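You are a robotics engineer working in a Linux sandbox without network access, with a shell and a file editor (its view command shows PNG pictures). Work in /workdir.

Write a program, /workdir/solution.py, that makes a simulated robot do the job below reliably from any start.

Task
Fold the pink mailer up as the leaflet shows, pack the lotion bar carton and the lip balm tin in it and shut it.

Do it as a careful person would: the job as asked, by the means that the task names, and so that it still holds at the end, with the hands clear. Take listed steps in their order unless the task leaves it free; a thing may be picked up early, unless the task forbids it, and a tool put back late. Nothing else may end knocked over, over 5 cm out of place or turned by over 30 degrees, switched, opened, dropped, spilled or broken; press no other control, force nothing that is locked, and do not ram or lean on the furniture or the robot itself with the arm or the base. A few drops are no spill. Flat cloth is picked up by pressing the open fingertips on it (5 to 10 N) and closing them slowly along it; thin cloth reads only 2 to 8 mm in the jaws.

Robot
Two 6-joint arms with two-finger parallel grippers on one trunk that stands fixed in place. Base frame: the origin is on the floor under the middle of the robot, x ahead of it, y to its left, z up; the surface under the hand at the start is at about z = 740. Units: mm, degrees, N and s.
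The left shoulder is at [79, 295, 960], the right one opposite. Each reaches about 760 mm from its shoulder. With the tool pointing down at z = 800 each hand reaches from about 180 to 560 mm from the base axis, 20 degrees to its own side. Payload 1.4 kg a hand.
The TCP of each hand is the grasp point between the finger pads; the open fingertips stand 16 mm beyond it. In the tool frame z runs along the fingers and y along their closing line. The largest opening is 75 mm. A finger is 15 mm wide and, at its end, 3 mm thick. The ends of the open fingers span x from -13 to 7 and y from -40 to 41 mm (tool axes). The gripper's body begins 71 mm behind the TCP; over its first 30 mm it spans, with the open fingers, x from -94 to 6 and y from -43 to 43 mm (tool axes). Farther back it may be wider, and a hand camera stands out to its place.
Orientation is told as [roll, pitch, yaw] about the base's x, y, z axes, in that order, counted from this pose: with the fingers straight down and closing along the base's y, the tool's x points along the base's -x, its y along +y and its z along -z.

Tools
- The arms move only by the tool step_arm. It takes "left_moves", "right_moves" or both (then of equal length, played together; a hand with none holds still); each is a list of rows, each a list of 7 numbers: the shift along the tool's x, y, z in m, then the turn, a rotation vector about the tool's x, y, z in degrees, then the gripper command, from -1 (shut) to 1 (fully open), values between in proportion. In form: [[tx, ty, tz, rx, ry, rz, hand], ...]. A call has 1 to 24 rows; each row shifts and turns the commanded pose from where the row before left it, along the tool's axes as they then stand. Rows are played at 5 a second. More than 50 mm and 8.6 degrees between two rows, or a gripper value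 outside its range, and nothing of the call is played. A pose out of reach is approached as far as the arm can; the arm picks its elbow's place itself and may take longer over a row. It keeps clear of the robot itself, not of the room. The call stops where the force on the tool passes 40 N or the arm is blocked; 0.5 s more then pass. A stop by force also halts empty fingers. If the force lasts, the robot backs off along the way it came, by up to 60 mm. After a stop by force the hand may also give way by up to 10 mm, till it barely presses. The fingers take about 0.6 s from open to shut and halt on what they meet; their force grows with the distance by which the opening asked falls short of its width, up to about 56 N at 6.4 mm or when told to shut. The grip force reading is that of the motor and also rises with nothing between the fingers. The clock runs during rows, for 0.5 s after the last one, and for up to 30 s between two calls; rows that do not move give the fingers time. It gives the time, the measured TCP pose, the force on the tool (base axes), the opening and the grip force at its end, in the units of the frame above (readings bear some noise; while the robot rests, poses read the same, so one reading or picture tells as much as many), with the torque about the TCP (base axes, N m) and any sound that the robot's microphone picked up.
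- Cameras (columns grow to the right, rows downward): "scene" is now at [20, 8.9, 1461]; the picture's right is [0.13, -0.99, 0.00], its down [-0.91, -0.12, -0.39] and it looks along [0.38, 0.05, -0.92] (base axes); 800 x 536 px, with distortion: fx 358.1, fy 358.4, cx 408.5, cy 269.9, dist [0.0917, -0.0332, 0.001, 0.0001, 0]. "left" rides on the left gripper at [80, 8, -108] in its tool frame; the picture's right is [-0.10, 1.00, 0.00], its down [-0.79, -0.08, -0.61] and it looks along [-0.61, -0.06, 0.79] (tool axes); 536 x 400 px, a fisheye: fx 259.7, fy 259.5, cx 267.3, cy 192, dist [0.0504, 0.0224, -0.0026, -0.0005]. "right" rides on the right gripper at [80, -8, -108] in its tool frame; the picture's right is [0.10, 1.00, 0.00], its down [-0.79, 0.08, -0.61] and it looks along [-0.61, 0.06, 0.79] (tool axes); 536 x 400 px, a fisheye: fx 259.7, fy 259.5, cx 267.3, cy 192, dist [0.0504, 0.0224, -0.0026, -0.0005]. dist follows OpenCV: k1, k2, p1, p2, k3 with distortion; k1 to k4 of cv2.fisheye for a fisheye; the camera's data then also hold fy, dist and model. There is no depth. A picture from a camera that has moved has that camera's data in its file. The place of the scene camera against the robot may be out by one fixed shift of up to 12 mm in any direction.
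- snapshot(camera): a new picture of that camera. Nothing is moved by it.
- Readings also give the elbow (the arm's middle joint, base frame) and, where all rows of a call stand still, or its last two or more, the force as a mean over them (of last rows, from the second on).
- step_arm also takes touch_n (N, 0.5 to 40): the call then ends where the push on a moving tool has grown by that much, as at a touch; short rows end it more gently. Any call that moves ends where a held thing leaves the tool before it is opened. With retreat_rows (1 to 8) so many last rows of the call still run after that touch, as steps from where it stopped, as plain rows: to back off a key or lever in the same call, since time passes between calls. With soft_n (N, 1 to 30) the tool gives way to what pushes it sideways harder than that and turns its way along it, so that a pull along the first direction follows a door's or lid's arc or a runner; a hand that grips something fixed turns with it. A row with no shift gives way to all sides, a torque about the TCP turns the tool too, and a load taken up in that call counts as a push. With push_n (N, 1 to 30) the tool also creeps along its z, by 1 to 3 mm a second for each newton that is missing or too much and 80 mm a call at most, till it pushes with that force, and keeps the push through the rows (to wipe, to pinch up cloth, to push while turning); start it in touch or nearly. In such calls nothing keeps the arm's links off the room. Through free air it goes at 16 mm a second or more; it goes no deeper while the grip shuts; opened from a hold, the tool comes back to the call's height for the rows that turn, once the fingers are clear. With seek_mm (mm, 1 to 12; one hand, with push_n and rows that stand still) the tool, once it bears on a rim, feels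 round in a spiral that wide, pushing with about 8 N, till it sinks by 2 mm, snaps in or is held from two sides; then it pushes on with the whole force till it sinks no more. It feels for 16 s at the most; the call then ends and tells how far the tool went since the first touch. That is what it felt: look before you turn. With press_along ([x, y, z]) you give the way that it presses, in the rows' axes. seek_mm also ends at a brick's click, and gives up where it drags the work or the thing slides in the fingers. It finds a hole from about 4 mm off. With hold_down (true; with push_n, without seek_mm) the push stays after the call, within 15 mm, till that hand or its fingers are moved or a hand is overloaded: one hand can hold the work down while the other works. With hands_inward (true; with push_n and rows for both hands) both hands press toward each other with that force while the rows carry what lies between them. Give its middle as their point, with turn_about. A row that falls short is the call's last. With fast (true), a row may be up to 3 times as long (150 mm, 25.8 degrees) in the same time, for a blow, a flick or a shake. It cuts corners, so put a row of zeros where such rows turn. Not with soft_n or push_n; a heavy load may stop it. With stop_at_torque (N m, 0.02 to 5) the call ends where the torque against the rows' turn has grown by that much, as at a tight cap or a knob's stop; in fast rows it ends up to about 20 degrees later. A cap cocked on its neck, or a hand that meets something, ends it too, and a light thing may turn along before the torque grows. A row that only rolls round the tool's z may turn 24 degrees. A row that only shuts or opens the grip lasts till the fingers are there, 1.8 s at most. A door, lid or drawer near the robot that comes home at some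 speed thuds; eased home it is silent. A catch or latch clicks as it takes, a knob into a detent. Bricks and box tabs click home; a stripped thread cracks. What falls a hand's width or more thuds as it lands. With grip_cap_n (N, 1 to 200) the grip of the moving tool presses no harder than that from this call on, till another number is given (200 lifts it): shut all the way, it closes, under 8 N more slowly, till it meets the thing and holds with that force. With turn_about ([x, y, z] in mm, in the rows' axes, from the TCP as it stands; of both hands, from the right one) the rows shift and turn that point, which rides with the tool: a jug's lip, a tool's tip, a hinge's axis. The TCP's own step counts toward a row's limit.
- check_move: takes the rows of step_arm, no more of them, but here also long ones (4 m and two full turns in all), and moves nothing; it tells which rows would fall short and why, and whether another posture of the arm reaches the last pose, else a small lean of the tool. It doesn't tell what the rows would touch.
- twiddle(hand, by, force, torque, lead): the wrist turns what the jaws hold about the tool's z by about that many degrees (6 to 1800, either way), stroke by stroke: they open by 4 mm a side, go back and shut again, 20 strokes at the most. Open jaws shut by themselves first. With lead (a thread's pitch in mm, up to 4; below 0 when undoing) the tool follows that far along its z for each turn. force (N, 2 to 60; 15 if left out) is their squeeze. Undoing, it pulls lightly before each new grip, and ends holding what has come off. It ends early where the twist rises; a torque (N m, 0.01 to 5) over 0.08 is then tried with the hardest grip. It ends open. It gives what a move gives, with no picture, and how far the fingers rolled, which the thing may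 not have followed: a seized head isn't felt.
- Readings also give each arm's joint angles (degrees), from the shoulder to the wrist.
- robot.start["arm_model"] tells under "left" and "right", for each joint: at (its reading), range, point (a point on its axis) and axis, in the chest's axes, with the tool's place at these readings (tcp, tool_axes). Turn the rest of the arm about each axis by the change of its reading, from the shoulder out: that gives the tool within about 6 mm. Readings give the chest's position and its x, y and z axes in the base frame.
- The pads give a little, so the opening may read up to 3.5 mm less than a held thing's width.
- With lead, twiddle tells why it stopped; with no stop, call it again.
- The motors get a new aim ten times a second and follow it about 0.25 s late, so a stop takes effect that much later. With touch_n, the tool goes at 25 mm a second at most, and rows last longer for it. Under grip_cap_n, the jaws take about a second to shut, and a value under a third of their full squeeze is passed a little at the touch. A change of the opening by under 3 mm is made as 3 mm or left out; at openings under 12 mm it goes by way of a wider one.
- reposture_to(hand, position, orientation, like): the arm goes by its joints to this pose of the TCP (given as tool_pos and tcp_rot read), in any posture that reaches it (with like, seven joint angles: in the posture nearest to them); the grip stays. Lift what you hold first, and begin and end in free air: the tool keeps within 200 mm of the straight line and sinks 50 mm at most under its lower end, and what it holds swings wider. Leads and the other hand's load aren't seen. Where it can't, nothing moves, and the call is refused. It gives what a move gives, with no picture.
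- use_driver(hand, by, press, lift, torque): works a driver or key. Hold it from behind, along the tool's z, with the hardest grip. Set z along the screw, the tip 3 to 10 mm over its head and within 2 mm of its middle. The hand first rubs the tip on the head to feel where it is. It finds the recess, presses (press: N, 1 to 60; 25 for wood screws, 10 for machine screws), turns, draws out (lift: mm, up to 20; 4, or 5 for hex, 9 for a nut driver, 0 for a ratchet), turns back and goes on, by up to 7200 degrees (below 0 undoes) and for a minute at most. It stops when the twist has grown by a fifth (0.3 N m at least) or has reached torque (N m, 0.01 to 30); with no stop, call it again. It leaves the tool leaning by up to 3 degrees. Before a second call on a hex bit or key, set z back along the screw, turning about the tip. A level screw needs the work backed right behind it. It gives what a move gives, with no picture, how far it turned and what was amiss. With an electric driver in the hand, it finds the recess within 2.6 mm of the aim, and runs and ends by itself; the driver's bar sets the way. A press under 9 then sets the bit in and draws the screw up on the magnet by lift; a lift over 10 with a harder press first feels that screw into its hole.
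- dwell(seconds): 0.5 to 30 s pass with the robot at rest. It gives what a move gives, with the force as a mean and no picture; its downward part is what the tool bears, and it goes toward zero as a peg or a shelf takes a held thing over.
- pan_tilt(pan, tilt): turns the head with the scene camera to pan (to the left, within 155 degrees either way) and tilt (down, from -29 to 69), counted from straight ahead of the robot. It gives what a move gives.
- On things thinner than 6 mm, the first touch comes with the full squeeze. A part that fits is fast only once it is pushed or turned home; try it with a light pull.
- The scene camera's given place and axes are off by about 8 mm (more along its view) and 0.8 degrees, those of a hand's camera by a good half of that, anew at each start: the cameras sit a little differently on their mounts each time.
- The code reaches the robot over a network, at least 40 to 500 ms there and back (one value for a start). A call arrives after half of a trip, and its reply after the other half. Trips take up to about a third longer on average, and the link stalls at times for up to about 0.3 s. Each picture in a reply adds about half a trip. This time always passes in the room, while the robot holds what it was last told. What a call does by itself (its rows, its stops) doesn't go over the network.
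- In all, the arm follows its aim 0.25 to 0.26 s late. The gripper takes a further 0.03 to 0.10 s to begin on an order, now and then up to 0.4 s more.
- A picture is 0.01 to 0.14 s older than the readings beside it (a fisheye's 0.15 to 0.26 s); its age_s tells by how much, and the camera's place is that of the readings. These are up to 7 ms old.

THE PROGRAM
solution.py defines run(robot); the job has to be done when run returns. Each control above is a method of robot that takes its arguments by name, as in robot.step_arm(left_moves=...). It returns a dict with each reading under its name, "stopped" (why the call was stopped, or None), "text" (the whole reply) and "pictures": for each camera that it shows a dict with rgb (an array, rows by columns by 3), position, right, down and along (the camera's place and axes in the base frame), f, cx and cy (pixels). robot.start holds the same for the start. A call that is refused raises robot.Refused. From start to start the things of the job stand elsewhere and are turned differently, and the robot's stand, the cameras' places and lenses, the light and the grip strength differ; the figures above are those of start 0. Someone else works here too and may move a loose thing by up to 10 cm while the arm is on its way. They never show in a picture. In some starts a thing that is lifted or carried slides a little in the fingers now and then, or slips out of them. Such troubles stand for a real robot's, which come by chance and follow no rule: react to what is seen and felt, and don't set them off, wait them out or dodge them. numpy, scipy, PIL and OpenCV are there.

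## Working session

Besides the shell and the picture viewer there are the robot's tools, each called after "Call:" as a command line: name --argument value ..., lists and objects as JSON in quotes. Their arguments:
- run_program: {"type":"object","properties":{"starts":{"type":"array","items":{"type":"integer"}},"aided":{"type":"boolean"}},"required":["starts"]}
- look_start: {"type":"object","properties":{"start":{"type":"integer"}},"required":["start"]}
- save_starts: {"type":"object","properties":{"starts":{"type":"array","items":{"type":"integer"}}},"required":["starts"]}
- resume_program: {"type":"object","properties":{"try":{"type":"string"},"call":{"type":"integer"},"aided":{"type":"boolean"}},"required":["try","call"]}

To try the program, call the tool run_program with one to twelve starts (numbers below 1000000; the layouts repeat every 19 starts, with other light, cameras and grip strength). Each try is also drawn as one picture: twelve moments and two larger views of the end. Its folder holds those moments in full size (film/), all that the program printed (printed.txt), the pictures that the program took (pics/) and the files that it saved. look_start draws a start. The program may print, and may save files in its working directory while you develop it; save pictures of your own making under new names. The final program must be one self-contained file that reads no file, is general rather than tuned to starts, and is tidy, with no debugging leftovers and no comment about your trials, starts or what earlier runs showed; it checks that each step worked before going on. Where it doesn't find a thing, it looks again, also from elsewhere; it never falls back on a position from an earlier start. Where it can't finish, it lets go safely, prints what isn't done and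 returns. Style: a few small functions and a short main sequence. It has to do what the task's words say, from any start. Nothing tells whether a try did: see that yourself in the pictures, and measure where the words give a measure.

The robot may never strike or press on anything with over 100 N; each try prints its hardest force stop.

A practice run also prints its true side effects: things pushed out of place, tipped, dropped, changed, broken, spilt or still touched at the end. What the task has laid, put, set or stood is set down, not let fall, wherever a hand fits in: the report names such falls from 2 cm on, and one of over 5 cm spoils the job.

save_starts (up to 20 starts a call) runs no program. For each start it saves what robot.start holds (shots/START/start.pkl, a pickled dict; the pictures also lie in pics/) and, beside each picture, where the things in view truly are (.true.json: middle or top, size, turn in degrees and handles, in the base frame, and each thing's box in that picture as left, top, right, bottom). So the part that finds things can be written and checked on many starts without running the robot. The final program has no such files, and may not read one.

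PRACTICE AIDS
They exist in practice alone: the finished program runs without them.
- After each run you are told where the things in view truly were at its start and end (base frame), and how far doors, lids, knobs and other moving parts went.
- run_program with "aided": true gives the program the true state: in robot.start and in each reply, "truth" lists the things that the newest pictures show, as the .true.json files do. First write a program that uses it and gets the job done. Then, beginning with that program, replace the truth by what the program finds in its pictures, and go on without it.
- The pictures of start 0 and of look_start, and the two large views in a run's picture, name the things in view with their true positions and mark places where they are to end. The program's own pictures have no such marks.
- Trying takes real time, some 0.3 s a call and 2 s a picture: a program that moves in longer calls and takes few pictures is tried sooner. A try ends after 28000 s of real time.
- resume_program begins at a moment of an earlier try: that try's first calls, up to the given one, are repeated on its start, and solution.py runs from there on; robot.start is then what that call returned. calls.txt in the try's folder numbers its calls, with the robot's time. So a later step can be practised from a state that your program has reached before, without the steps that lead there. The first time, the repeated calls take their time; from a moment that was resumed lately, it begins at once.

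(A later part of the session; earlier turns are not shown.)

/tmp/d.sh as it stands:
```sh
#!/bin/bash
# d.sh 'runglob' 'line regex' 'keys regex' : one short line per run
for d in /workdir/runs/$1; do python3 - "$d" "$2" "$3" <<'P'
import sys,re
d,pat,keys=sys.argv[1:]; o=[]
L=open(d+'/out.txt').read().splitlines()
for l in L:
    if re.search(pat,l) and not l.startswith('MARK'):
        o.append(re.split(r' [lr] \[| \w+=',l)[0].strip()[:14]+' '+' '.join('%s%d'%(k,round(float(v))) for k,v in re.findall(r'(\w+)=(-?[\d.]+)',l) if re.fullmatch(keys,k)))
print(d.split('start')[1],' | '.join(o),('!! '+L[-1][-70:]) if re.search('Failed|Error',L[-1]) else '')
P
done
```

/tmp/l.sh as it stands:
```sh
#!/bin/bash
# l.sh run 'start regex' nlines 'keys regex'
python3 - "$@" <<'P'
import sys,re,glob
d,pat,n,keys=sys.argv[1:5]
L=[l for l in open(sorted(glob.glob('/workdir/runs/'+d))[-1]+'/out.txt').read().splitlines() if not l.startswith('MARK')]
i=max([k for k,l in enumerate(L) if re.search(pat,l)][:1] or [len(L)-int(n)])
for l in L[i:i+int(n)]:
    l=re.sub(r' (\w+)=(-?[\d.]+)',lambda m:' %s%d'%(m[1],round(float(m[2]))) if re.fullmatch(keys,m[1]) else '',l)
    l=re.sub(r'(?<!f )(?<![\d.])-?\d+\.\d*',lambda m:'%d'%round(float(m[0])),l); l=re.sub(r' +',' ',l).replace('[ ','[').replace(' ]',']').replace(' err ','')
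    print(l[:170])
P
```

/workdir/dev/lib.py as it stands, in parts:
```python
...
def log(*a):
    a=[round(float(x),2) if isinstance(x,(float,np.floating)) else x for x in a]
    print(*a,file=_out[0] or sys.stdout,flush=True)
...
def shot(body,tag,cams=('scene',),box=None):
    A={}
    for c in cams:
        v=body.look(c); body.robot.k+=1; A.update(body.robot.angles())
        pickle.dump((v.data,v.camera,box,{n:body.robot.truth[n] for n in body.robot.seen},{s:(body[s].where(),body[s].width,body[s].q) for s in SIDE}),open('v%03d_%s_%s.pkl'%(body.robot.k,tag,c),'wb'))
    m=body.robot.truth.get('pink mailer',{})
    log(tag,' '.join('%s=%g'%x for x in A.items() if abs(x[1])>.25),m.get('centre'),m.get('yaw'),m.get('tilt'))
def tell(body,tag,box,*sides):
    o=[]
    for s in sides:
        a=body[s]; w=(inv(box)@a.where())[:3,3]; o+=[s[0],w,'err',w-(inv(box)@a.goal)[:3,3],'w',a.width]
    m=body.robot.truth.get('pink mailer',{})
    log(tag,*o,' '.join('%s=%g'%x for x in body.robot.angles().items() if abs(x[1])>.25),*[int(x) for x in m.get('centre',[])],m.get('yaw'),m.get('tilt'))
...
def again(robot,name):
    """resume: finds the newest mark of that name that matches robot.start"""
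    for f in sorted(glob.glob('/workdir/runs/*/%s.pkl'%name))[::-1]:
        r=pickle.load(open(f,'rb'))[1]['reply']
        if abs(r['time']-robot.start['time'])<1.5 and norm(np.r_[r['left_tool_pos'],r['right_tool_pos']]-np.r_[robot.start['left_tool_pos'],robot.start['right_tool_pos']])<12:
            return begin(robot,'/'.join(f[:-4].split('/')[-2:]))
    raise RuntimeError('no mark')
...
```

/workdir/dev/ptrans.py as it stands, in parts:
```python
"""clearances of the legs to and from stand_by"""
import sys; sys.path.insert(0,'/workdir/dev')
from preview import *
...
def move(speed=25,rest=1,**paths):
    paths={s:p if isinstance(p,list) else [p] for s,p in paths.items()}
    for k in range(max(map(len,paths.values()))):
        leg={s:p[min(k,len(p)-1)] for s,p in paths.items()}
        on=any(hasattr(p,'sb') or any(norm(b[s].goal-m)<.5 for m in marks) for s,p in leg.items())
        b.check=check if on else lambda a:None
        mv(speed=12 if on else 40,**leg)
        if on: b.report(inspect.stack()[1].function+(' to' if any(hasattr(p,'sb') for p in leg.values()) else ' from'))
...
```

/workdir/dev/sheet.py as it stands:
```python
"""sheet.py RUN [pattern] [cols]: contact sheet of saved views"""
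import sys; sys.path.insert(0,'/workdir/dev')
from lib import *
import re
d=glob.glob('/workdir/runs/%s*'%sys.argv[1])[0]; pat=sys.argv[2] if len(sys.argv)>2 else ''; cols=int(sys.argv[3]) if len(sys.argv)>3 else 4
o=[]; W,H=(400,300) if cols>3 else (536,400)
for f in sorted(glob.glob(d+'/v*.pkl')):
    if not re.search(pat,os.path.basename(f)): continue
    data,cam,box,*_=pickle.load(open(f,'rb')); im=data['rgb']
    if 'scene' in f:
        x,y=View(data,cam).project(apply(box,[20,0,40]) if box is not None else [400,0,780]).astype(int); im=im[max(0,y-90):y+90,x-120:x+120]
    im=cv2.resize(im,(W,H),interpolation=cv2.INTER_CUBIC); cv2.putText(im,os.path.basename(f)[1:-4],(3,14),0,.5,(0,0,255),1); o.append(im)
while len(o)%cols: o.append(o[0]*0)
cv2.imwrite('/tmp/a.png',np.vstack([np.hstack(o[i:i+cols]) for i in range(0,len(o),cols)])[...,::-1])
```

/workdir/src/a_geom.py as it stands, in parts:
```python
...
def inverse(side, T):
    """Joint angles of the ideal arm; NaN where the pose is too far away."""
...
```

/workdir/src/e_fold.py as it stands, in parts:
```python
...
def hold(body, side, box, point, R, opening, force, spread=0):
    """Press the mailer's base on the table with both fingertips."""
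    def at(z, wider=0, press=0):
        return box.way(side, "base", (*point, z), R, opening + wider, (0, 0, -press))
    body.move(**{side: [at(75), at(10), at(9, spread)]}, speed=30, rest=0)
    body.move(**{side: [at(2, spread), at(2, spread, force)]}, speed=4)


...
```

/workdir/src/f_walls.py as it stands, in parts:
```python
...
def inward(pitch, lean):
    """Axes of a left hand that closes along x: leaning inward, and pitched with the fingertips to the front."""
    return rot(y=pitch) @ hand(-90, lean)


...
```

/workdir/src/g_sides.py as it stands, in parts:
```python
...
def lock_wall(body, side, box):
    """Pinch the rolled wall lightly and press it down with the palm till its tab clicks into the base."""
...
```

Call:
run_program --starts '[19,23,26,34,35,36]' --aided true

```text
start 19: the program ran to its end; ended at 752 s after 480 calls; force stops 0; side effects: none; picture: runs/079_start19/film.png
truly, at the start (base frame, mm): pink mailer middle [286.0, 73.0, 741.0], turned -77.0 degrees; lotion bar carton middle [354.0, 320.0, 749.0], turned -67.0 degrees; pink mailer inside top [290.0, 74.0, 743.0], turned -77.0 degrees; lip balm tin middle [362.0, -288.0, 748.0], turned -95.0 degrees; pink mailer right wall top middle [321.0, -76.0, 741.0], turned to -0.0 degrees (shut 90.0, open 0.0); pink mailer right outer wall middle [313.0, -43.0, 741.0], turned to -0.0 degrees (shut 90.0, open 0.0); pink mailer right inner wall middle [328.0, -108.0, 741.0], turned to -0.0 degrees (shut 90.0, open 0.0); pink mailer left back ear middle [340.0, 196.0, 741.0], turned to 0.0 degrees (shut 90.0, open 0.0); pink mailer left lid wing middle [422.0, 206.0, 741.0], turned to 0.0 degrees (shut 90.0, open 0.0); pink mailer right back ear middle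 [389.0, -14.0, 741.0], turned to 0.0 degrees (shut 90.0, open 0.0); pink mailer right front ear middle [232.0, -50.0, 741.0], turned to -0.0 degrees (shut 90.0, open 0.0); pink mailer left wall top middle [251.0, 222.0, 741.0], turned to -0.0 degrees (shut 90.0, open 0.0); pink mailer left outer wall middle [259.0, 189.0, 741.0], turned to -0.0 degrees (shut 90.0, open 0.0); pink mailer left inner wall middle [244.0, 254.0, 741.0], turned to -0.0 degrees (shut 90.0, open 0.0); pink mailer lid middle [444.0, 110.0, 741.0], turned to -0.0 degrees (shut 90.0, open 0.0); pink mailer back wall middle [366.0, 91.0, 741.0], turned to -0.0 degrees (shut 90.0, open 0.0)
truly, at the end (base frame, mm): pink mailer right wall top middle [411.0, -81.0, 803.0], turned to 90.4 degrees (shut 90.0, open 0.0); pink mailer left wall top middle [421.0, 89.0, 803.0], turned to 90.3 degrees (shut 90.0, open 0.0); pink mailer right outer wall middle [411.0, -84.0, 772.0], turned to 89.5 degrees (shut 90.0, open 0.0); pink mailer left outer wall middle [421.0, 92.0, 772.0], turned to 89.6 degrees (shut 90.0, open 0.0); pink mailer right inner wall middle [412.0, -77.0, 773.0], turned to 88.9 degrees (shut 90.0, open 0.0); pink mailer left inner wall middle [421.0, 85.0, 773.0], turned to 89.0 degrees (shut 90.0, open 0.0); pink mailer lid middle [416.0, 4.0, 800.0], turned to 91.4 degrees (shut 90.0, open 0.0); pink mailer front wall middle [364.0, 7.0, 772.0], turned to 89.2 degrees (shut 90.0, open 0.0); mailer leaflet middle [691.0, 115.0, 873.0], turned -81.0 degrees
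truly, parts that move: pink mailer right wall top turns from 90 (shut) to 0 (open) degrees: -0 at the start, -0 to 98.6 on the way, 90.4 at the end; pink mailer right outer wall turns from 90 (shut) to 0 (open) degrees: -0 at the start, -0 to 90.4 on the way, 89.5 at the end; pink mailer right inner wall turns from 90 (shut) to 0 (open) degrees: -0 at the start, -0 to 107 on the way, 88.9 at the end; pink mailer left back ear turns from 90 (shut) to 0 (open) degrees: 0 at the start, -45.5 to 172 on the way, 89.5 at the end; pink mailer left lid wing turns from 90 (shut) to 0 (open) degrees: 0 at the start, 0 to 172 on the way, 98.4 at the end; pink mailer right back ear turns from 90 (shut) to 0 (open) degrees: 0 at the start, -45.5 to 172 on the way, 89.4 at the end; pink mailer right front ear turns from 90 (shut) to 0 (open) degrees: -0 at the start, -21.8 to 171.4 on the way, 89.4 at the end; pink mailer left wall top turns from 90 (shut) to 0 (open) degrees: -0 at the start, -0.5 to 98.2 on the way, 90.3 at the end

start 23: the program ran to its end; ended at 253 s after 139 calls; force stops 1, the hardest at 40 N; side effects: mailer right inner is still touched; picture: runs/079_start23/film.png
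truly, at the start (base frame, mm): pink mailer middle [407.0, 9.0, 741.0], turned -100.0 degrees; lotion bar carton middle [462.0, 334.0, 749.0], turned -61.0 degrees; pink mailer inside top [411.0, 8.0, 743.0], turned -100.0 degrees; lip balm tin middle [483.0, -285.0, 748.0], turned -87.0 degrees; pink mailer right front ear middle [309.0, -83.0, 741.0], turned to -0.0 degrees (shut 90.0, open 0.0); pink mailer right outer wall middle [386.0, -108.0, 741.0], turned to -0.0 degrees (shut 90.0, open 0.0); pink mailer right wall top middle [380.0, -141.0, 741.0], turned to -0.0 degrees (shut 90.0, open 0.0); pink mailer right inner wall middle [375.0, -174.0, 741.0], turned to -0.0 degrees (shut 90.0, open 0.0); pink mailer front wall middle [327.0, 23.0, 741.0], turned to 0.0 degrees (shut 90.0, open 0.0); pink mailer right back ear middle [468.0, -111.0, 741.0], turned to 0.0 degrees (shut 90.0, open 0.0); pink mailer back wall middle [488.0, -5.0, 741.0], turned to -0.0 degrees (shut 90.0, open 0.0); pink mailer left front ear middle [346.0, 129.0, 741.0], turned to -0.0 degrees (shut 90.0, open 0.0); pink mailer right lid wing middle [550.0, -117.0, 741.0], turned to 0.0 degrees (shut 90.0, open 0.0); pink mailer left outer wall middle [428.0, 126.0, 741.0], turned to -0.0 degrees (shut 90.0, open 0.0); pink mailer lid middle [567.0, -19.0, 741.0], turned to -0.0 degrees (shut 90.0, open 0.0); pink mailer left back ear middle [505.0, 101.0, 741.0], turned to 0.0 degrees (shut 90.0, open 0.0)
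truly, at the end (base frame, mm): pink mailer middle [431.0, -6.0, 742.0], turned -91.0 degrees; lotion bar carton middle [462.0, 334.0, 749.0], turned -61.0 degrees; pink mailer inside top [435.0, -6.0, 743.0], turned -91.0 degrees; lip balm tin middle [467.0, -313.0, 748.0], turned -86.0 degrees; pink mailer right wall top middle [429.0, -159.0, 742.0], turned to -0.3 degrees (shut 90.0, open 0.0); pink mailer right inner wall middle [429.0, -192.0, 741.0], turned to 0.3 degrees (shut 90.0, open 0.0); pink mailer right outer wall middle [429.0, -125.0, 742.0], turned to -0.0 degrees (shut 90.0, open 0.0); pink mailer front wall middle [352.0, -5.0, 753.0], turned to 22.8 degrees (shut 90.0, open 0.0); pink mailer right front ear middle [351.0, -113.0, 753.0], turned to 0.2 degrees (shut 90.0, open 0.0); pink mailer right back ear middle [492.0, -112.0, 770.0], turned to -26.1 degrees (shut 90.0, open 0.0); pink mailer right lid wing middle [495.0, -106.0, 851.0], turned to 0.9 degrees (shut 90.0, open 0.0); pink mailer left front ear middle [354.0, 102.0, 753.0], turned to 0.2 degrees (shut 90.0, open 0.0); pink mailer back wall middle [483.0, -7.0, 772.0], turned to 89.0 degrees (shut 90.0, open 0.0); pink mailer lid middle [497.0, -7.0, 851.0], turned to -14.3 degrees (shut 90.0, open 0.0); pink mailer left outer wall middle [433.0, 113.0, 742.0], turned to 0.7 degrees (shut 90.0, open 0.0); pink mailer left wall top middle [433.0, 147.0, 742.0], turned to -0.0 degrees (shut 90.0, open 0.0)
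truly, parts that move: pink mailer right front ear turns from 90 (shut) to 0 (open) degrees: -0 at the start, -0 to 0.2 on the way, 0.2 at the end; pink mailer right outer wall turns from 90 (shut) to 0 (open) degrees: -0 at the start, -0 to 0.9 on the way, -0 at the end; pink mailer right wall top turns from 90 (shut) to 0 (open) degrees: -0 at the start, -0.3 to -0 on the way, -0.3 at the end; pink mailer right inner wall turns from 90 (shut) to 0 (open) degrees: -0 at the start, -0 to 0.4 on the way, 0.3 at the end; pink mailer front wall turns from 90 (shut) to 0 (open) degrees: 0 at the start, 0 to 52.4 on the way, 22.8 at the end; pink mailer right back ear turns from 90 (shut) to 0 (open) degrees: 0 at the start, -50.7 to 0 on the way, -26.1 at the end; pink mailer back wall turns from 90 (shut) to 0 (open) degrees: -0 at the start, -0 to 154.8 on the way, 89 at the end; pink mailer left front ear turns from 90 (shut) to 0 (open) degrees: -0 at the start, -0 to 0.3 on the way, 0.2 at the end

start 26: the program ran to its end; ended at 522 s after 297 calls; force stops 1, the hardest at 40 N; side effects: mailer front is still touched; mailer right inner is still touched; picture: runs/079_start26/film.png
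truly, at the start (base frame, mm): pink mailer middle [451.0, -112.0, 741.0], turned -119.0 degrees; lotion bar carton middle [564.0, 212.0, 749.0], turned -99.0 degrees; pink mailer inside top [454.0, -114.0, 743.0], turned -119.0 degrees; lip balm tin middle [575.0, -368.0, 748.0], turned -84.0 degrees; pink mailer right inner wall middle [360.0, -274.0, 741.0], turned to -0.0 degrees (shut 90.0, open 0.0); pink mailer right wall top middle [376.0, -245.0, 741.0], turned to -0.0 degrees (shut 90.0, open 0.0); pink mailer right outer wall middle [393.0, -216.0, 741.0], turned to -0.0 degrees (shut 90.0, open 0.0); pink mailer right front ear middle [328.0, -167.0, 741.0], turned to -0.0 degrees (shut 90.0, open 0.0); pink mailer right back ear middle [469.0, -245.0, 741.0], turned to 0.0 degrees (shut 90.0, open 0.0)
truly, at the end (base frame, mm): pink mailer middle [396.0, 12.0, 742.0], turned -93.0 degrees; lotion bar carton middle [499.0, 329.0, 749.0], turned 1.0 degrees; lip balm tin middle [575.0, -368.0, 748.0], turned -84.0 degrees; pink mailer right outer wall middle [391.0, -77.0, 772.0], turned to 89.5 degrees (shut 90.0, open 0.0); pink mailer right inner wall middle [392.0, -68.0, 775.0], turned to 103.7 degrees (shut 90.0, open 0.0); pink mailer right back ear middle [421.0, -75.0, 771.0], turned to 89.4 degrees (shut 90.0, open 0.0); pink mailer right wall top middle [391.0, -74.0, 804.0], turned to 71.3 degrees (shut 90.0, open 0.0); pink mailer right front ear middle [361.0, -72.0, 771.0], turned to 89.4 degrees (shut 90.0, open 0.0); pink mailer left inner wall middle [400.0, 93.0, 773.0], turned to 89.4 degrees (shut 90.0, open 0.0); pink mailer left outer wall middle [401.0, 100.0, 772.0], turned to 89.5 degrees (shut 90.0, open 0.0); pink mailer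 left wall top middle [400.0, 97.0, 803.0], turned to 90.0 degrees (shut 90.0, open 0.0); pink mailer front wall middle [343.0, 15.0, 772.0], turned to 87.7 degrees (shut 90.0, open 0.0); pink mailer back wall middle [448.0, 9.0, 773.0], turned to 88.6 degrees (shut 90.0, open 0.0); pink mailer right lid wing middle [457.0, -91.0, 851.0], turned to 1.0 degrees (shut 90.0, open 0.0); pink mailer lid middle [463.0, 8.0, 851.0], turned to -15.5 degrees (shut 90.0, open 0.0); pink mailer left lid wing middle [468.0, 107.0, 851.0], turned to -0.0 degrees (shut 90.0, open 0.0)
truly, parts that move: pink mailer right inner wall turns from 90 (shut) to 0 (open) degrees: -0 at the start, -0 to 103.7 on the way, 103.7 at the end; pink mailer right wall top turns from 90 (shut) to 0 (open) degrees: -0 at the start, -0.5 to 98.4 on the way, 71.3 at the end; pink mailer right outer wall turns from 90 (shut) to 0 (open) degrees: -0 at the start, -0.1 to 90.4 on the way, 89.5 at the end; pink mailer right front ear turns from 90 (shut) to 0 (open) degrees: -0 at the start, -15.5 to 169.9 on the way, 89.4 at the end; pink mailer right back ear turns from 90 (shut) to 0 (open) degrees: 0 at the start, -46.4 to 167.4 on the way, 89.4 at the end; pink mailer right lid wing turns from 90 (shut) to 0 (open) degrees: 0 at the start, 0 to 9.8 on the way, 1 at the end; pink mailer back wall turns from 90 (shut) to 0 (open) degrees: -0 at the start, -0 to 153.8 on the way, 88.6 at the end; pink mailer front wall turns from 90 (shut) to 0 (open) degrees: 0 at the start, -0.1 to 144.1 on the way, 87.7 at the end

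start 34: the program ran to its end; ended at 527 s after 317 calls; force stops 1, the hardest at 40 N; side effects: mailer front is still touched; mailer right inner is still touched; picture: runs/079_start34/film.png
truly, at the start (base frame, mm): pink mailer middle [343.0, 109.0, 741.0], turned -117.0 degrees; lotion bar carton middle [438.0, 383.0, 749.0], turned -123.0 degrees; pink mailer inside top [346.0, 107.0, 743.0], turned -117.0 degrees; lip balm tin middle [441.0, -247.0, 748.0], turned -92.0 degrees; pink mailer left front ear middle [319.0, 241.0, 741.0], turned to -0.0 degrees (shut 90.0, open 0.0); pink mailer left inner wall middle [426.0, 275.0, 741.0], turned to -0.0 degrees (shut 90.0, open 0.0); pink mailer right inner wall middle [259.0, -57.0, 741.0], turned to -0.0 degrees (shut 90.0, open 0.0); pink mailer left wall top middle [412.0, 245.0, 741.0], turned to -0.0 degrees (shut 90.0, open 0.0); pink mailer left outer wall middle [396.0, 215.0, 741.0], turned to -0.0 degrees (shut 90.0, open 0.0); pink mailer right wall top middle [274.0, -28.0, 741.0], turned to -0.0 degrees (shut 90.0, open 0.0); pink mailer right lid wing middle [443.0, -53.0, 741.0], turned to 0.0 degrees (shut 90.0, open 0.0)
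truly, at the end (base frame, mm): pink mailer middle [432.0, -12.0, 742.0], turned -90.0 degrees; lip balm tin middle [441.0, -323.0, 748.0], turned -91.0 degrees; pink mailer right inner wall middle [432.0, -93.0, 776.0], turned to 107.1 degrees (shut 90.0, open 0.0); pink mailer right outer wall middle [432.0, -100.0, 773.0], turned to 89.8 degrees (shut 90.0, open 0.0); pink mailer right back ear middle [462.0, -97.0, 772.0], turned to 89.5 degrees (shut 90.0, open 0.0); pink mailer right wall top middle [432.0, -97.0, 804.0], turned to 70.4 degrees (shut 90.0, open 0.0); pink mailer right front ear middle [403.0, -97.0, 771.0], turned to 89.5 degrees (shut 90.0, open 0.0); pink mailer left inner wall middle [432.0, 69.0, 773.0], turned to 88.8 degrees (shut 90.0, open 0.0); pink mailer left outer wall middle [432.0, 77.0, 773.0], turned to 89.5 degrees (shut 90.0, open 0.0); pink mailer left wall top middle [431.0, 73.0, 803.0], turned to 90.5 degrees (shut 90.0, open 0.0); pink mailer front wall middle [380.0, -12.0, 772.0], turned to 88.8 degrees (shut 90.0, open 0.0); pink mailer right lid wing middle [498.0, -111.0, 852.0], turned to 0.9 degrees (shut 90.0, open 0.0); pink mailer back wall middle [484.0, -12.0, 773.0], turned to 88.5 degrees (shut 90.0, open 0.0); pink mailer lid middle [498.0, -12.0, 852.0], turned to -15.1 degrees (shut 90.0, open 0.0); pink mailer left lid wing middle [498.0, 87.0, 852.0], turned to -0.0 degrees (shut 90.0, open 0.0); pink mailer tuck flap middle [519.0, -12.0, 926.0], turned to -0.0 degrees (shut 90.0, open 0.0)
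truly, parts that move: pink mailer left front ear turns from 90 (shut) to 0 (open) degrees: -0 at the start, -21.1 to 170.8 on the way, 89.4 at the end; pink mailer left inner wall turns from 90 (shut) to 0 (open) degrees: -0 at the start, -0 to 105 on the way, 88.8 at the end; pink mailer right inner wall turns from 90 (shut) to 0 (open) degrees: -0 at the start, -0 to 107.7 on the way, 107.1 at the end; pink mailer left wall top turns from 90 (shut) to 0 (open) degrees: -0 at the start, -0 to 98.9 on the way, 90.5 at the end; pink mailer left outer wall turns from 90 (shut) to 0 (open) degrees: -0 at the start, -0 to 90.4 on the way, 89.5 at the end; pink mailer right wall top turns from 90 (shut) to 0 (open) degrees: -0 at the start, -0.5 to 98.8 on the way, 70.4 at the end; pink mailer right lid wing turns from 90 (shut) to 0 (open) degrees: 0 at the start, 0 to 10.4 on the way, 0.9 at the end; pink mailer front wall turns from 90 (shut) to 0 (open) degrees: 0 at the start, 0 to 146.3 on the way, 88.8 at the end

start 35: the program ran to its end; ended at 846 s after 470 calls; force stops 0; side effects: none; picture: runs/079_start35/film.png
truly, at the start (base frame, mm): pink mailer middle [345.0, -4.0, 741.0], turned -87.0 degrees; lotion bar carton middle [459.0, 332.0, 749.0], turned -81.0 degrees; pink mailer inside top [349.0, -4.0, 743.0], turned -87.0 degrees; lip balm tin middle [450.0, -263.0, 748.0], turned -105.0 degrees; pink mailer right inner wall middle [355.0, -190.0, 741.0], turned to -0.0 degrees (shut 90.0, open 0.0); pink mailer left inner wall middle [335.0, 181.0, 741.0], turned to -0.0 degrees (shut 90.0, open 0.0); pink mailer right wall top middle [353.0, -157.0, 741.0], turned to -0.0 degrees (shut 90.0, open 0.0); pink mailer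 left wall top middle [337.0, 148.0, 741.0], turned to -0.0 degrees (shut 90.0, open 0.0); pink mailer right outer wall middle [351.0, -123.0, 741.0], turned to -0.0 degrees (shut 90.0, open 0.0)
truly, at the end (base frame, mm): pink mailer left wall top middle [405.0, 83.0, 803.0], turned to 90.3 degrees (shut 90.0, open 0.0); pink mailer right wall top middle [395.0, -87.0, 802.0], turned to 90.8 degrees (shut 90.0, open 0.0); pink mailer left outer wall middle [405.0, 86.0, 772.0], turned to 89.6 degrees (shut 90.0, open 0.0); pink mailer right outer wall middle [395.0, -90.0, 772.0], turned to 89.5 degrees (shut 90.0, open 0.0); pink mailer left inner wall middle [404.0, 79.0, 773.0], turned to 89.1 degrees (shut 90.0, open 0.0); pink mailer right inner wall middle [395.0, -83.0, 773.0], turned to 88.5 degrees (shut 90.0, open 0.0); pink mailer lid middle [400.0, -2.0, 800.0], turned to 91.5 degrees (shut 90.0, open 0.0); pink mailer front wall middle [348.0, 1.0, 772.0], turned to 89.3 degrees (shut 90.0, open 0.0); mailer leaflet middle [786.0, 122.0, 873.0], turned -92.0 degrees
truly, parts that move: pink mailer right inner wall turns from 90 (shut) to 0 (open) degrees: -0 at the start, -0 to 109.1 on the way, 88.5 at the end; pink mailer left inner wall turns from 90 (shut) to 0 (open) degrees: -0 at the start, -0 to 108.9 on the way, 89.1 at the end; pink mailer right wall top turns from 90 (shut) to 0 (open) degrees: -0 at the start, -0 to 98.8 on the way, 90.8 at the end; pink mailer left wall top turns from 90 (shut) to 0 (open) degrees: -0 at the start, -0.5 to 98.1 on the way, 90.3 at the end; pink mailer right outer wall turns from 90 (shut) to 0 (open) degrees: -0 at the start, -0 to 90.4 on the way, 89.5 at the end; pink mailer left outer wall turns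 from 90 (shut) to 0 (open) degrees: -0 at the start, -0 to 90.5 on the way, 89.6 at the end; pink mailer left front ear turns from 90 (shut) to 0 (open) degrees: -0 at the start, -26.4 to 172 on the way, 89.7 at the end; pink mailer left back ear turns from 90 (shut) to 0 (open) degrees: 0 at the start, -44 to 172 on the way, 89.4 at the end

start 36: the program ran to its end; ended at 734 s after 467 calls; force stops 0; side effects: none; picture: runs/079_start36/film.png
truly, at the start (base frame, mm): pink mailer middle [380.0, -68.0, 741.0], turned -82.0 degrees; lotion bar carton middle [500.0, 229.0, 749.0], turned -60.0 degrees; pink mailer inside top [384.0, -68.0, 743.0], turned -82.0 degrees; lip balm tin middle [487.0, -373.0, 748.0], turned -109.0 degrees; pink mailer right front ear middle [314.0, -186.0, 741.0], turned to -0.0 degrees (shut 90.0, open 0.0); pink mailer right outer wall middle [396.0, -186.0, 741.0], turned to -0.0 degrees (shut 90.0, open 0.0); pink mailer right wall top middle [400.0, -220.0, 741.0], turned to -0.0 degrees (shut 90.0, open 0.0); pink mailer right inner wall middle [405.0, -252.0, 741.0], turned to -0.0 degrees (shut 90.0, open 0.0); pink mailer front wall middle [299.0, -79.0, 741.0], turned to 0.0 degrees (shut 90.0, open 0.0); pink mailer right back ear middle [474.0, -164.0, 741.0], turned to 0.0 degrees (shut 90.0, open 0.0); pink mailer back wall middle [461.0, -57.0, 741.0], turned to -0.0 degrees (shut 90.0, open 0.0); pink mailer right lid wing middle [554.0, -145.0, 741.0], turned to 0.0 degrees (shut 90.0, open 0.0); pink mailer left front ear middle [285.0, 27.0, 741.0], turned to -0.0 degrees (shut 90.0, open 0.0); pink mailer left outer wall middle [364.0, 50.0, 741.0], turned to -0.0 degrees (shut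 90.0, open 0.0); pink mailer lid middle [541.0, -47.0, 741.0], turned to -0.0 degrees (shut 90.0, open 0.0); pink mailer left back ear middle [445.0, 49.0, 741.0], turned to 0.0 degrees (shut 90.0, open 0.0)
truly, at the end (base frame, mm): pink mailer right wall top middle [403.0, -91.0, 803.0], turned to 90.4 degrees (shut 90.0, open 0.0); pink mailer left wall top middle [415.0, 79.0, 802.0], turned to 91.2 degrees (shut 90.0, open 0.0); pink mailer right outer wall middle [402.0, -94.0, 772.0], turned to 89.5 degrees (shut 90.0, open 0.0); pink mailer left outer wall middle [415.0, 82.0, 772.0], turned to 89.6 degrees (shut 90.0, open 0.0); pink mailer right inner wall middle [403.0, -87.0, 773.0], turned to 89.0 degrees (shut 90.0, open 0.0); pink mailer left inner wall middle [414.0, 75.0, 773.0], turned to 88.2 degrees (shut 90.0, open 0.0); pink mailer lid middle [409.0, -6.0, 800.0], turned to 91.5 degrees (shut 90.0, open 0.0); pink mailer front wall middle [357.0, -3.0, 772.0], turned to 89.2 degrees (shut 90.0, open 0.0); mailer leaflet middle [760.0, -68.0, 873.0], turned -88.0 degrees
truly, parts that move: pink mailer right front ear turns from 90 (shut) to 0 (open) degrees: -0 at the start, -16.4 to 167.3 on the way, 89.4 at the end; pink mailer right outer wall turns from 90 (shut) to 0 (open) degrees: -0 at the start, -0 to 90.4 on the way, 89.5 at the end; pink mailer right wall top turns from 90 (shut) to 0 (open) degrees: -0 at the start, -0 to 98.3 on the way, 90.4 at the end; pink mailer right inner wall turns from 90 (shut) to 0 (open) degrees: -0 at the start, -0 to 106.7 on the way, 89 at the end; pink mailer front wall turns from 90 (shut) to 0 (open) degrees: 0 at the start, 0 to 144.3 on the way, 89.2 at the end; pink mailer right back ear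 turns from 90 (shut) to 0 (open) degrees: 0 at the start, -45.4 to 168.1 on the way, 89.4 at the end; pink mailer back wall turns from 90 (shut) to 0 (open) degrees: -0 at the start, -0 to 153.3 on the way, 91.1 at the end; pink mailer right lid wing turns from 90 (shut) to 0 (open) degrees: 0 at the start, 0 to 172 on the way, 103.3 at the end
```

```bash
cd /workdir; for r in 23 26 34; do tail -5 runs/079_start$r/out.txt | sed -E 's/ [LR](fe|be|w)=[-0-9.]+//g' | cut -c1-230; done; /tmp/l.sh 079_start34 '^lowered' 14 'L[oti]'; /tmp/d.sh '079*' 'squeeze|press|click' 'xx'; grep -h "back ear in" runs/079*/out.txt | cut -c13-62 | paste - -
```

```text
broken lid=-14.3 tuck=-0.9 Lo=0.7 Ro=0.7 [431.0, -6.0, 741.0] -91.0 0
MARK broken call 135 t 239.7
  STOP stopped in row 14 (left hand): the force on the tool passed its limit at 40 N (the readings are from after the stop); the commanded pose is now the measured one
in play | aims = self.resume(stop, aims, owners) | File "b_arm.py", line 166, in resume | raise Failed("a move ended early: %s" % stop)
lib.Failed: a move ended early: stopped in row 14 (left hand): the force on the tool passed its limit at 40 N (the readings are from after the stop); the commanded pose is now the measured one
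pinch 24 r [ 20.1 -78.5  22.3] err [-3.9  6.5  1.8] w 23.2 F=87.5 B=88.6 lid=-15.4 Lo=89.5 Lt=90 Li=89.4 Ro=89.1 Rt=94.5 Ri=67.7 396 12 741 -93.0 0
  STOP stopped in row 5 (right hand): the held thing left the tool; the commanded pose is now the measured one
  STOP stopped in row 4 (left hand): the force on the tool passed its limit at 40 N (the readings are from after the stop); the commanded pose is now the measured one
 in play | aims = self.resume(stop, aims, owners) | File "b_arm.py", line 166, in resume | raise Failed("a move ended early: %s" % stop)
lib.Failed: a move ended early: stopped in row 4 (left hand): the force on the tool passed its limit at 40 N (the readings are from after the stop); the commanded pose is now the measured one
pinch 17 r [ 19.7 -83.5  22.7] err [-2.3  1.5 -2.8] w 16.4 F=88.2 B=88.7 Lo=89.5 Lt=90.5 Li=88.8 Ro=89.4 Rt=75.3 Ri=95.8 433 -13 742 -90.0 1
  STOP stopped in row 5 (right hand): the held thing left the tool; the commanded pose is now the measured one
  STOP stopped in row 4 (left hand): the force on the tool passed its limit at 40 N (the readings are from after the stop); the commanded pose is now the measured one
 in play | aims = self.resume(stop, aims, owners) | File "b_arm.py", line 166, in resume | raise Failed("a move ended early: %s" % stop)
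lib.Failed: a move ended early: stopped in row 4 (left hand): the force on the tool passed its limit at 40 N (the readings are from after the stop); the commanded pose is now the measured one
lowered l [-3 201 21][1 1 0] w 0 r [-52 -60 31][1 -2 1] w 2 Lo11 Lt6 Li5 432 -16 742 -91 0
roll ((50, 8, 3), 42, 45, 0, 1) l [-4 154 90][0 1 0] w 0 Lo49 Lt8 Li7 432 -16 742 -91 0
roll ((90, 55, 10), 25, 33, 55, 1) l [0 81 72][4 -5 10] w 55 Lo90 Lt43 Li12 432 -16 741 -91 0
roll ((90, 90, 15), 17, 24, 27, 5) l [2 80 54][6 2 0] w 28 Lo88 Lt98 Li12 432 -16 741 -91 0
 STOP stopped in row 4 (left hand): the held thing left the tool; the commanded pose is now the measured one
roll ((90, 90, 45), 20, 14, 25, 5) l [2 81 54][6 1 8] w 23 Lo88 Lt99 Li22 432 -16 741 -91 0
roll ((90, 90, 60), 27, 4, 25, 3) l [3 80 49][7 0 10] w 23 Lo89 Lt98 Li42 432 -16 741 -91 0
leftrolled Lo89 Lt98 Li42 [432, -16, 741] -91 0
low l [18 77 21][-6 -8 -2] w 28 Lo89 Lt98 Li59 432 -16 741 -91 0
pinch 24 l [19 79 21][-5 -6 0] w 24 Lo89 Lt95 Li67 433 -16 741 -91 0
 STOP stopped in row 5 (left hand): the held thing left the tool; the commanded pose is now the measured one
pinch 17 l [19 83 22][-3 -2 -4] w 16 Lo89 Lt75 Li97 433 -16 742 -91 0
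pinch 13 l [18 85 27][-2 0 -3] w 13 Lo90 Lt71 Li104 433 -15 742 -91 0
press 4 l [22 83 15][-4 -2 3] w 13 Lo90 Lt71 Li105 433 -15 741 -91 0
19 press 4  | squeeze 9  | press 7  | squeeze 8  | TEXT heard: cl  | press 10  | press 4  | TEXT heard: cl  | squeeze 9  | press 7  | squeezed  | squeezed  
23  !! s are from after the stop); the commanded pose is now the measured one
26 press 4  | squeeze 9  | TEXT heard: cl  | press 7  !! s are from after the stop); the commanded pose is now the measured one
34 press 4  | TEXT heard: cl  | squeeze 9  | press 7  !! s are from after the stop); the commanded pose is now the measured one
35 press 4  | squeeze 9  | press 7  | squeeze 8  | press 10  | squeeze 7  | TEXT heard: cl  | press 13  | press 4  | squeeze 9  | press 7  | squeeze 8  | press 10  | squeeze 7  | TEXT heard: cl  | press 13  | squeezed  | squeezed  
36 press 4  | squeeze 9  | press 7  | squeeze 8  | TEXT heard: cl  | press 10  | press 4  | TEXT heard: cl  | squeeze 9  | press 7  | squeezed  | squeezed  
l [ 85.7 124.6  30. ] err [2.4 3.6 1. ] w 0.0 F=81	r [  91.6 -125.1   30.1] err [ 4.9 -4.1  1.1] w 0.
l [ 89.8 124.   31. ] err [6.8 3.  2. ] w 0.0 F=81	r [  92.6 -124.7   30.5] err [ 6.  -3.7  1.5] w 0.
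l [ 90.3 126.6  31.2] err [6.9 5.6 2.2] w 0.0 F=82	r [  90.  -125.8   31.6] err [ 3.8 -4.8  2.6] w 0.
l [ 88.4 124.9  27.6] err [ 4.6  3.9 -1.4] w 0.0 F	r [  93.7 -125.1   30.1] err [ 6.7 -4.1  1.1] w 0.
l [ 88.5 124.3  29.1] err [5.4 3.3 0.1] w 0.0 F=80	r [  92.  -126.2   30.6] err [ 5.2 -5.2  1.6] w 0.
```

```bash
cd /workdir; python3 - <<'E'
import sys; sys.path.insert(0,'dev')
from lib import *
for d in sorted(glob.glob('runs/07[89]*')):
    o=[]
    for t in ('held','leftearhold','rightearhold','leftheld','leftrolled','rightheld','rightrolled','creased'):
        if os.path.exists(f'{d}/{t}.pkl'):
            b=pickle.load(open(f'{d}/{t}.pkl','rb'))[1]; r=b['reply']; s=max(SIDE,key=lambda s:norm(b['arms'][s].force[:3]))
            o.append('%s%d:%s'%(s[0],norm(b['arms'][s].force[:3]),','.join('%d'%x for x in r[s+'_contact_force'])))
    print(d[-11:],' '.join(o))
b=pickle.load(open('runs/079_start26/rightrolled.pkl','rb'))[1]; print(b['reply']['text']); print(b['arms']['left'].drag,b['arms']['left'].droop)
E
tail -4 runs/079_start26/calls.txt | cut -c1-400; ls -la --time-style=full-iso runs/079_start19/{cal.pkl,shut.pkl,film.png,v001*}
```

```text
078_start19 r23:0,-1,25 r20:0,0,24 l20:1,0,22 r14:-1,0,12 r14:-2,-2,13
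078_start23 l23:-2,0,24 r20:1,0,25 l20:0,0,25 r14:-3,-1,14 r14:-1,-2,14 l14:1,-1,12 l14:-1,1,14
078_start26 l23:-1,2,26 r20:1,-1,25 l20:0,3,25 r14:-1,-2,13 r14:0,-1,13
078_start27 r23:-2,-2,25 r20:1,0,24 l20:1,0,25 r14:-1,1,13 r14:-1,-1,13 l14:1,-2,11 l14:-1,1,13 l14:0,2,15
078_start28 l23:0,0,26 r20:1,-1,26 l20:1,2,27 r14:-1,-1,13 r14:0,-2,15 l14:0,-2,11 l14:0,0,15 l14:0,1,14
078_start34 l23:0,2,26 r20:-1,-2,27 l20:0,1,24 r14:-2,-1,13 r14:-2,-3,15
079_start19 r23:0,-1,24 r20:0,-1,23 l20:3,0,23 r14:-1,-1,14 r14:-1,-2,14 l14:2,-1,8 l14:0,0,14 l14:0,2,16
079_start23 l23:1,0,25
079_start26 l23:-2,3,25 r20:2,-1,23 l20:1,2,26 r14:-1,-1,13 r14:-1,-2,14 l14:1,-1,11 l14:-1,3,15
079_start34 l23:0,1,26 r20:0,-2,25 l20:1,1,24 r14:-2,-1,13 r14:-3,-2,15 l14:1,-1,12 l14:0,2,16
079_start35 r23:0,-1,25 r20:1,-1,24 l20:2,-1,21 r14:-1,0,12 r14:0,-2,14 l14:2,-2,9 l14:0,0,12 l14:-1,0,13
079_start36 r23:-1,-2,25 r20:1,0,23 l20:1,0,24 r14:-1,1,12 r14:-1,-2,15 l14:1,-1,11 l14:0,2,14 l14:0,3,16
time: 510.6
left_tool_pos: [344.7, 86.4, 780.2]
left_tcp_rot: [-2.5, -24.8, -90.1]
left_contact_force: [-1.6, 3.1, 15.8]
left_mean force: [-1.99, 2.53, 15.82]
left_moment: [-0.33, -0.05, -0.04]
left_grip_width: 2.2
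left_gripper_force: 53.5
left_joint angles: [32.3, 28.1, 0.0, 118.3, 22.0, 67.8, -56.1]
left_elbow: [182.0, 222.9, 1193.0]
right_tool_pos: [387.2, -73.5, 795.6]
right_tcp_rot: [5.2, -18.6, -4.1]
right_contact_force: [-0.8, -0.4, 2.9]
right_mean force: [-1.55, 0.22, 3.24]
right_moment: [0.07, -0.02, 0.03]
right_grip_width: 25.0
right_gripper_force: 1.7
right_joint angles: [33.9, 30.6, 0.0, 109.7, 21.8, 97.1, 36.1]
right_elbow: [188.0, -213.9, 1187.0]
right joints allow a turn about the tool's z of: [80.0, -160.0]
chest position: [-0.3, 0.0, 960.0]
chest axes: [[1.0, 0.0, 0.0002], [0.0, 1.0, -0.0001], [-0.0002, 0.0001, 1.0]]
head pan, tilt: [0.0, 62.0]
[1.1 0.9 0.8 1.  1.  1.3] [-0.   0.2  0.2  0.1 -0.   0. ]
294 516.0 s step_arm
295 518.0 s step_arm
296 519.4 s step_arm
297 522.2 s pan_tilt
-rw-r--r-- 1 agent agent    8327 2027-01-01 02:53:17.745598568 +0000 runs/079_start19/cal.pkl
-rw-r--r-- 1 agent agent 1139186 1970-01-01 00:00:00.000000000 +0000 runs/079_start19/film.png
-rw-r--r-- 1 agent agent    9141 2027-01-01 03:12:45.916286178 +0000 runs/079_start19/shut.pkl
-rw-r--r-- 1 agent agent 1290847 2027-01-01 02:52:08.208144231 +0000 runs/079_start19/v001_flat_scene.pkl
```

```bash
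cd /workdir; ls runs/079_start23/film runs/079_start23/pics | tail -22 | tr '\n' ' '; tail -5 runs/079_start23/calls.txt; tail -8 runs/079_start34/calls.txt; python3 - <<'E'
import cv2,numpy as np
o=[]
for r in (23,26):
    a=cv2.imread(f'runs/079_start{r}/film.png'); print(a.shape); o.append(a[int(a.shape[0]*.58):])
cv2.imwrite('/tmp/a.png',np.vstack(o))
E
```

```text
098_scene.json 098_scene.png 102_scene.json 102_scene.png 115_scene.json 115_scene.png 116_right.json 116_right.png 126_scene.json 126_scene.png 128_scene.json 128_scene.png 146_scene.json 146_scene.png 147_left.json 147_left.png 159_scene.json 159_scene.png 160_right.json 160_right.png 161_left.json 161_left.png 135 240.7 s snapshot
136 243.3 s step_arm
137 246.2 s step_arm
138 249.9 s step_arm
139 252.9 s pan_tilt
310 515.9 s step_arm
311 516.7 s step_arm
312 518.0 s step_arm
313 519.8 s step_arm
314 521.2 s step_arm
315 522.9 s step_arm
316 524.5 s step_arm
317 527.3 s pan_tilt
(1000, 1280, 3)
(1000, 1280, 3)
```

View /tmp/a.png

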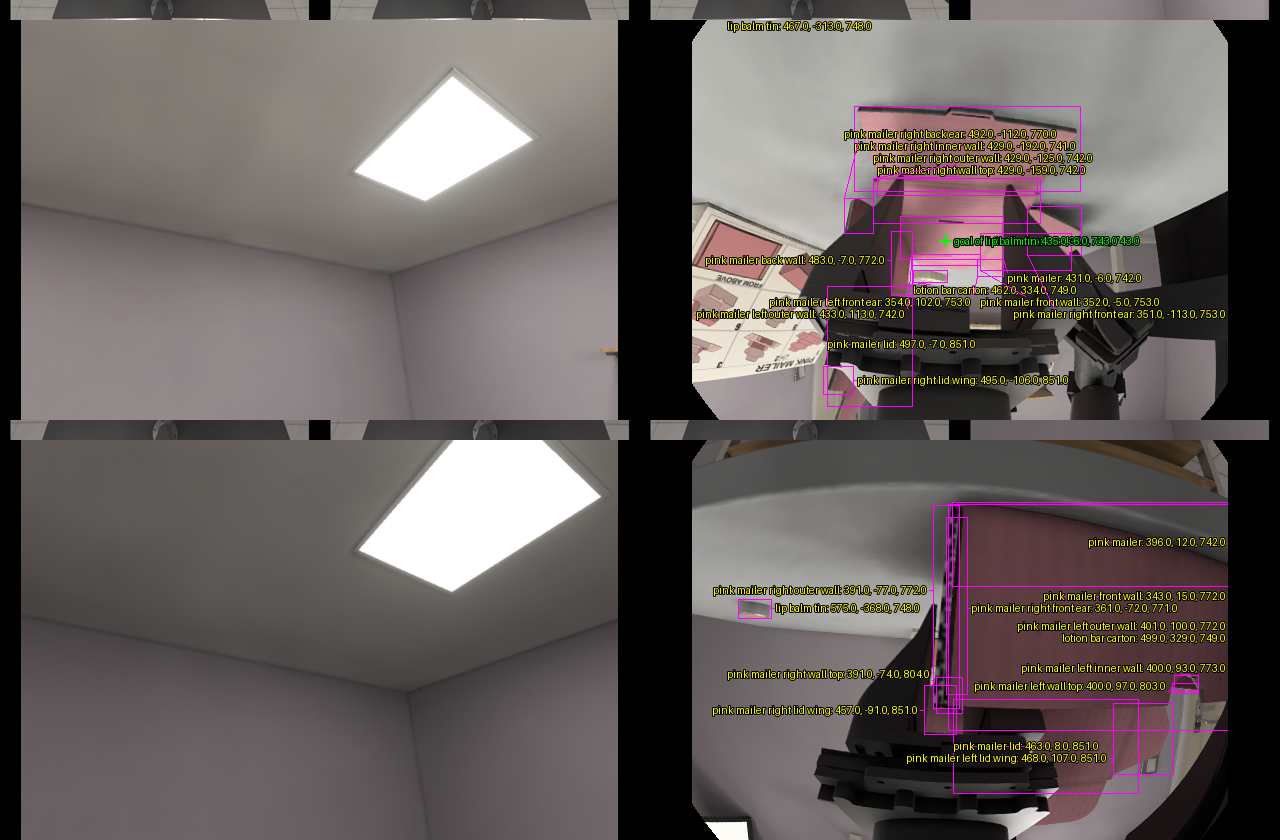

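```bash
cd /workdir; cp solution.py dev/full.py; cat > solution.py <<'E'
import sys; sys.path.insert(0,'/workdir/dev')
from lib import *
import lib
@quiet
def run(robot):
    early=robot.start['time']<400
    body,(box,_)=again(robot,'broken' if early else 'rightrolled')
    take=body.take
    def t(r):
        take(r); log('   F',r['time'],r['left_contact_force'],r['right_contact_force'],r['left_tool_pos'],body['left'].q,inverse('left',body['left'].sent)-body['left'].q)
        if r['stopped']: log(r['text'][:600].replace('\n',' | '))
    body.take=t
    if early:
        hold(body,'right',box,(0,160),inward(0,32),60,23)
        R = FRONT_SWEEP[0][3]
        for x,z in ((-125,60),(-121,36),(-119,22),(-118,12)):
            body.move(left=box.way('left','base',(x,-55,z),R,0)); tell(body,'at',box.place,'left')
        shot(body,'x',('scene','left'),box.place)
    else:
        lock_wall(body,'right',box)
E
grep MARK runs/079_start34/out.txt | tail -1
```

```text
MARK rightrolled call 309 t 512.8
```

Call:
resume_program --try "079_start23" --call 135 --aided true

```text
start 23: the program ran to its end; ended at 257 s after 9 calls; force stops 0; side effects: mailer right inner is still touched; picture: runs/080_start23/film.png
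truly, at the start (base frame, mm): pink mailer middle [407.0, 9.0, 741.0], turned -100.0 degrees; lotion bar carton middle [462.0, 334.0, 749.0], turned -61.0 degrees; pink mailer inside top [411.0, 8.0, 743.0], turned -100.0 degrees; lip balm tin middle [483.0, -285.0, 748.0], turned -87.0 degrees; pink mailer right front ear middle [309.0, -83.0, 741.0], turned to -0.0 degrees (shut 90.0, open 0.0); pink mailer right outer wall middle [386.0, -108.0, 741.0], turned to -0.0 degrees (shut 90.0, open 0.0); pink mailer right wall top middle [380.0, -141.0, 741.0], turned to -0.0 degrees (shut 90.0, open 0.0); pink mailer right inner wall middle [375.0, -174.0, 741.0], turned to -0.0 degrees (shut 90.0, open 0.0); pink mailer front wall middle [327.0, 23.0, 741.0], turned to 0.0 degrees (shut 90.0, open 0.0); pink mailer right back ear middle [468.0, -111.0, 741.0], turned to 0.0 degrees (shut 90.0, open 0.0); pink mailer back wall middle [488.0, -5.0, 741.0], turned to -0.0 degrees (shut 90.0, open 0.0); pink mailer left front ear middle [346.0, 129.0, 741.0], turned to -0.0 degrees (shut 90.0, open 0.0); pink mailer right lid wing middle [550.0, -117.0, 741.0], turned to 0.0 degrees (shut 90.0, open 0.0); pink mailer left outer wall middle [428.0, 126.0, 741.0], turned to -0.0 degrees (shut 90.0, open 0.0); pink mailer lid middle [567.0, -19.0, 741.0], turned to -0.0 degrees (shut 90.0, open 0.0); pink mailer left back ear middle [505.0, 101.0, 741.0], turned to 0.0 degrees (shut 90.0, open 0.0)
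truly, at the end (base frame, mm): pink mailer middle [431.0, -6.0, 742.0], turned -91.0 degrees; lotion bar carton middle [462.0, 334.0, 749.0], turned -61.0 degrees; pink mailer inside top [435.0, -6.0, 743.0], turned -91.0 degrees; lip balm tin middle [467.0, -313.0, 748.0], turned -86.0 degrees; pink mailer right wall top middle [429.0, -159.0, 741.0], turned to -0.3 degrees (shut 90.0, open 0.0); pink mailer right inner wall middle [429.0, -192.0, 741.0], turned to 0.4 degrees (shut 90.0, open 0.0); pink mailer right outer wall middle [429.0, -125.0, 741.0], turned to -0.0 degrees (shut 90.0, open 0.0); pink mailer front wall middle [352.0, -5.0, 753.0], turned to 22.8 degrees (shut 90.0, open 0.0); pink mailer right front ear middle [351.0, -113.0, 753.0], turned to 0.2 degrees (shut 90.0, open 0.0); pink mailer right back ear middle [492.0, -112.0, 770.0], turned to -26.1 degrees (shut 90.0, open 0.0); pink mailer right lid wing middle [495.0, -106.0, 851.0], turned to 0.9 degrees (shut 90.0, open 0.0); pink mailer left front ear middle [354.0, 102.0, 753.0], turned to 0.2 degrees (shut 90.0, open 0.0); pink mailer back wall middle [483.0, -7.0, 772.0], turned to 89.0 degrees (shut 90.0, open 0.0); pink mailer lid middle [497.0, -7.0, 851.0], turned to -14.3 degrees (shut 90.0, open 0.0); pink mailer left outer wall middle [433.0, 113.0, 742.0], turned to 0.7 degrees (shut 90.0, open 0.0); pink mailer tuck flap middle [517.0, -7.0, 925.0], turned to -0.9 degrees (shut 90.0, open 0.0)
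truly, parts that move: pink mailer right front ear turns from 90 (shut) to 0 (open) degrees: -0 at the start, -0 to 0.2 on the way, 0.2 at the end; pink mailer right outer wall turns from 90 (shut) to 0 (open) degrees: -0 at the start, -0 to 0.9 on the way, -0 at the end; pink mailer right wall top turns from 90 (shut) to 0 (open) degrees: -0 at the start, -0.3 to -0 on the way, -0.3 at the end; pink mailer right inner wall turns from 90 (shut) to 0 (open) degrees: -0 at the start, -0 to 0.4 on the way, 0.4 at the end; pink mailer front wall turns from 90 (shut) to 0 (open) degrees: 0 at the start, 0 to 52.4 on the way, 22.8 at the end; pink mailer right back ear turns from 90 (shut) to 0 (open) degrees: 0 at the start, -50.7 to 0 on the way, -26.1 at the end; pink mailer back wall turns from 90 (shut) to 0 (open) degrees: -0 at the start, -0 to 154.8 on the way, 89 at the end; pink mailer left front ear turns from 90 (shut) to 0 (open) degrees: -0 at the start, -0 to 0.3 on the way, 0.2 at the end
```

```bash
cd /workdir; d=$(ls -d runs/080*); cut -c1-200 $d/out.txt | sed -E 's/ +/ /g'; python3 dev/sheet.py 080 '' 3
```

```text
 F 243.3 [2.3, -0.2, -0.9] [0.5, -0.6, 0.6] [355.7, 210.6, 834.4] [ 11.6 -0.9 147. 5.9 66.1 -77. ] [-0.4 -0.8 0.7 0.4 -0.6 -0.9]
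 F 246.2 [1.3, -0.3, -1.2] [-0.4, -0.7, 27.1] [355.5, 210.7, 834.4] [ 11.6 -1. 147.1 5.9 66.1 -77. ] [-0.4 -0.7 0.7 0.4 -0.6 -0.9]
 F 249.4 [-1.9, 3.4, 1.8] [0.4, -0.6, 26.9] [293.2, -54.5, 814.9] [ 61.1 22.2 136.3 -27.2 91.5 -39.9] [ 0.5 0.7 -1.6 -0. 0.9 0.9]
at l [-125.2 -51.1 57.8] err [-0.2 3.9 -3.7] w 0.0 F=22.8 B=89 lid=-14.3 Lo=0.7 Rbe=-26.1 Rt=-0.3 Ri=0.4 Rw=0.9 431 -6 742 -91.0 0
 F 250.6 [-1.0, -0.2, 1.6] [0.1, -1.8, 26.8] [296.8, -52.1, 789.2] [ 60.4 27.7 136.5 -32.3 91.2 -40.1] [-0.1 0.7 -0.7 -0.6 -0.3 -0.5]
at l [-122.8 -49.6 32.6] err [-1.8 5.4 -4.9] w 0.0 F=22.8 B=89 lid=-14.3 Lo=0.7 Rbe=-26.1 Rt=-0.3 Ri=0.4 Rw=0.9 431 -6 742 -91.0 0
 F 251.7 [-1.1, 1.3, 1.9] [-0.3, -1.6, 26.5] [299.8, -51.5, 776.6] [ 59.9 30.7 136.3 -34.9 90.8 -40.5] [ 0.1 1. -1.1 -1.1 -0.1 -0.2]
at l [-119.1 -48.1 19.9] err [-0.1 6.9 -3.6] w 0.0 F=22.8 B=89 lid=-14.3 Lo=0.7 Rbe=-26.1 Rt=-0.3 Ri=0.4 Rw=0.9 431 -6 742 -91.0 0
 F 252.9 [-1.5, 1.0, 1.3] [1.5, -0.4, 27.5] [301.0, -53.9, 767.1] [ 59.8 33.2 135.7 -37.1 90.6 -40.5] [ 0.1 0.9 -1. -1.2 -0. -0.3]
at l [-118.1 -50.7 10.4] err [-0.1 4.3 -3.1] w 0.0 F=22.8 B=89 lid=-14.3 Lo=0.7 Rbe=-26.1 Rt=-0.3 Ri=0.4 Rw=0.9 431 -6 742 -91.0 0
x F=22.8 B=89 lid=-14.3 Lo=0.7 Rbe=-26.1 Rt=-0.3 Ri=0.4 Rw=0.9 [431.0, -6.0, 742.0] -91.0 0
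```

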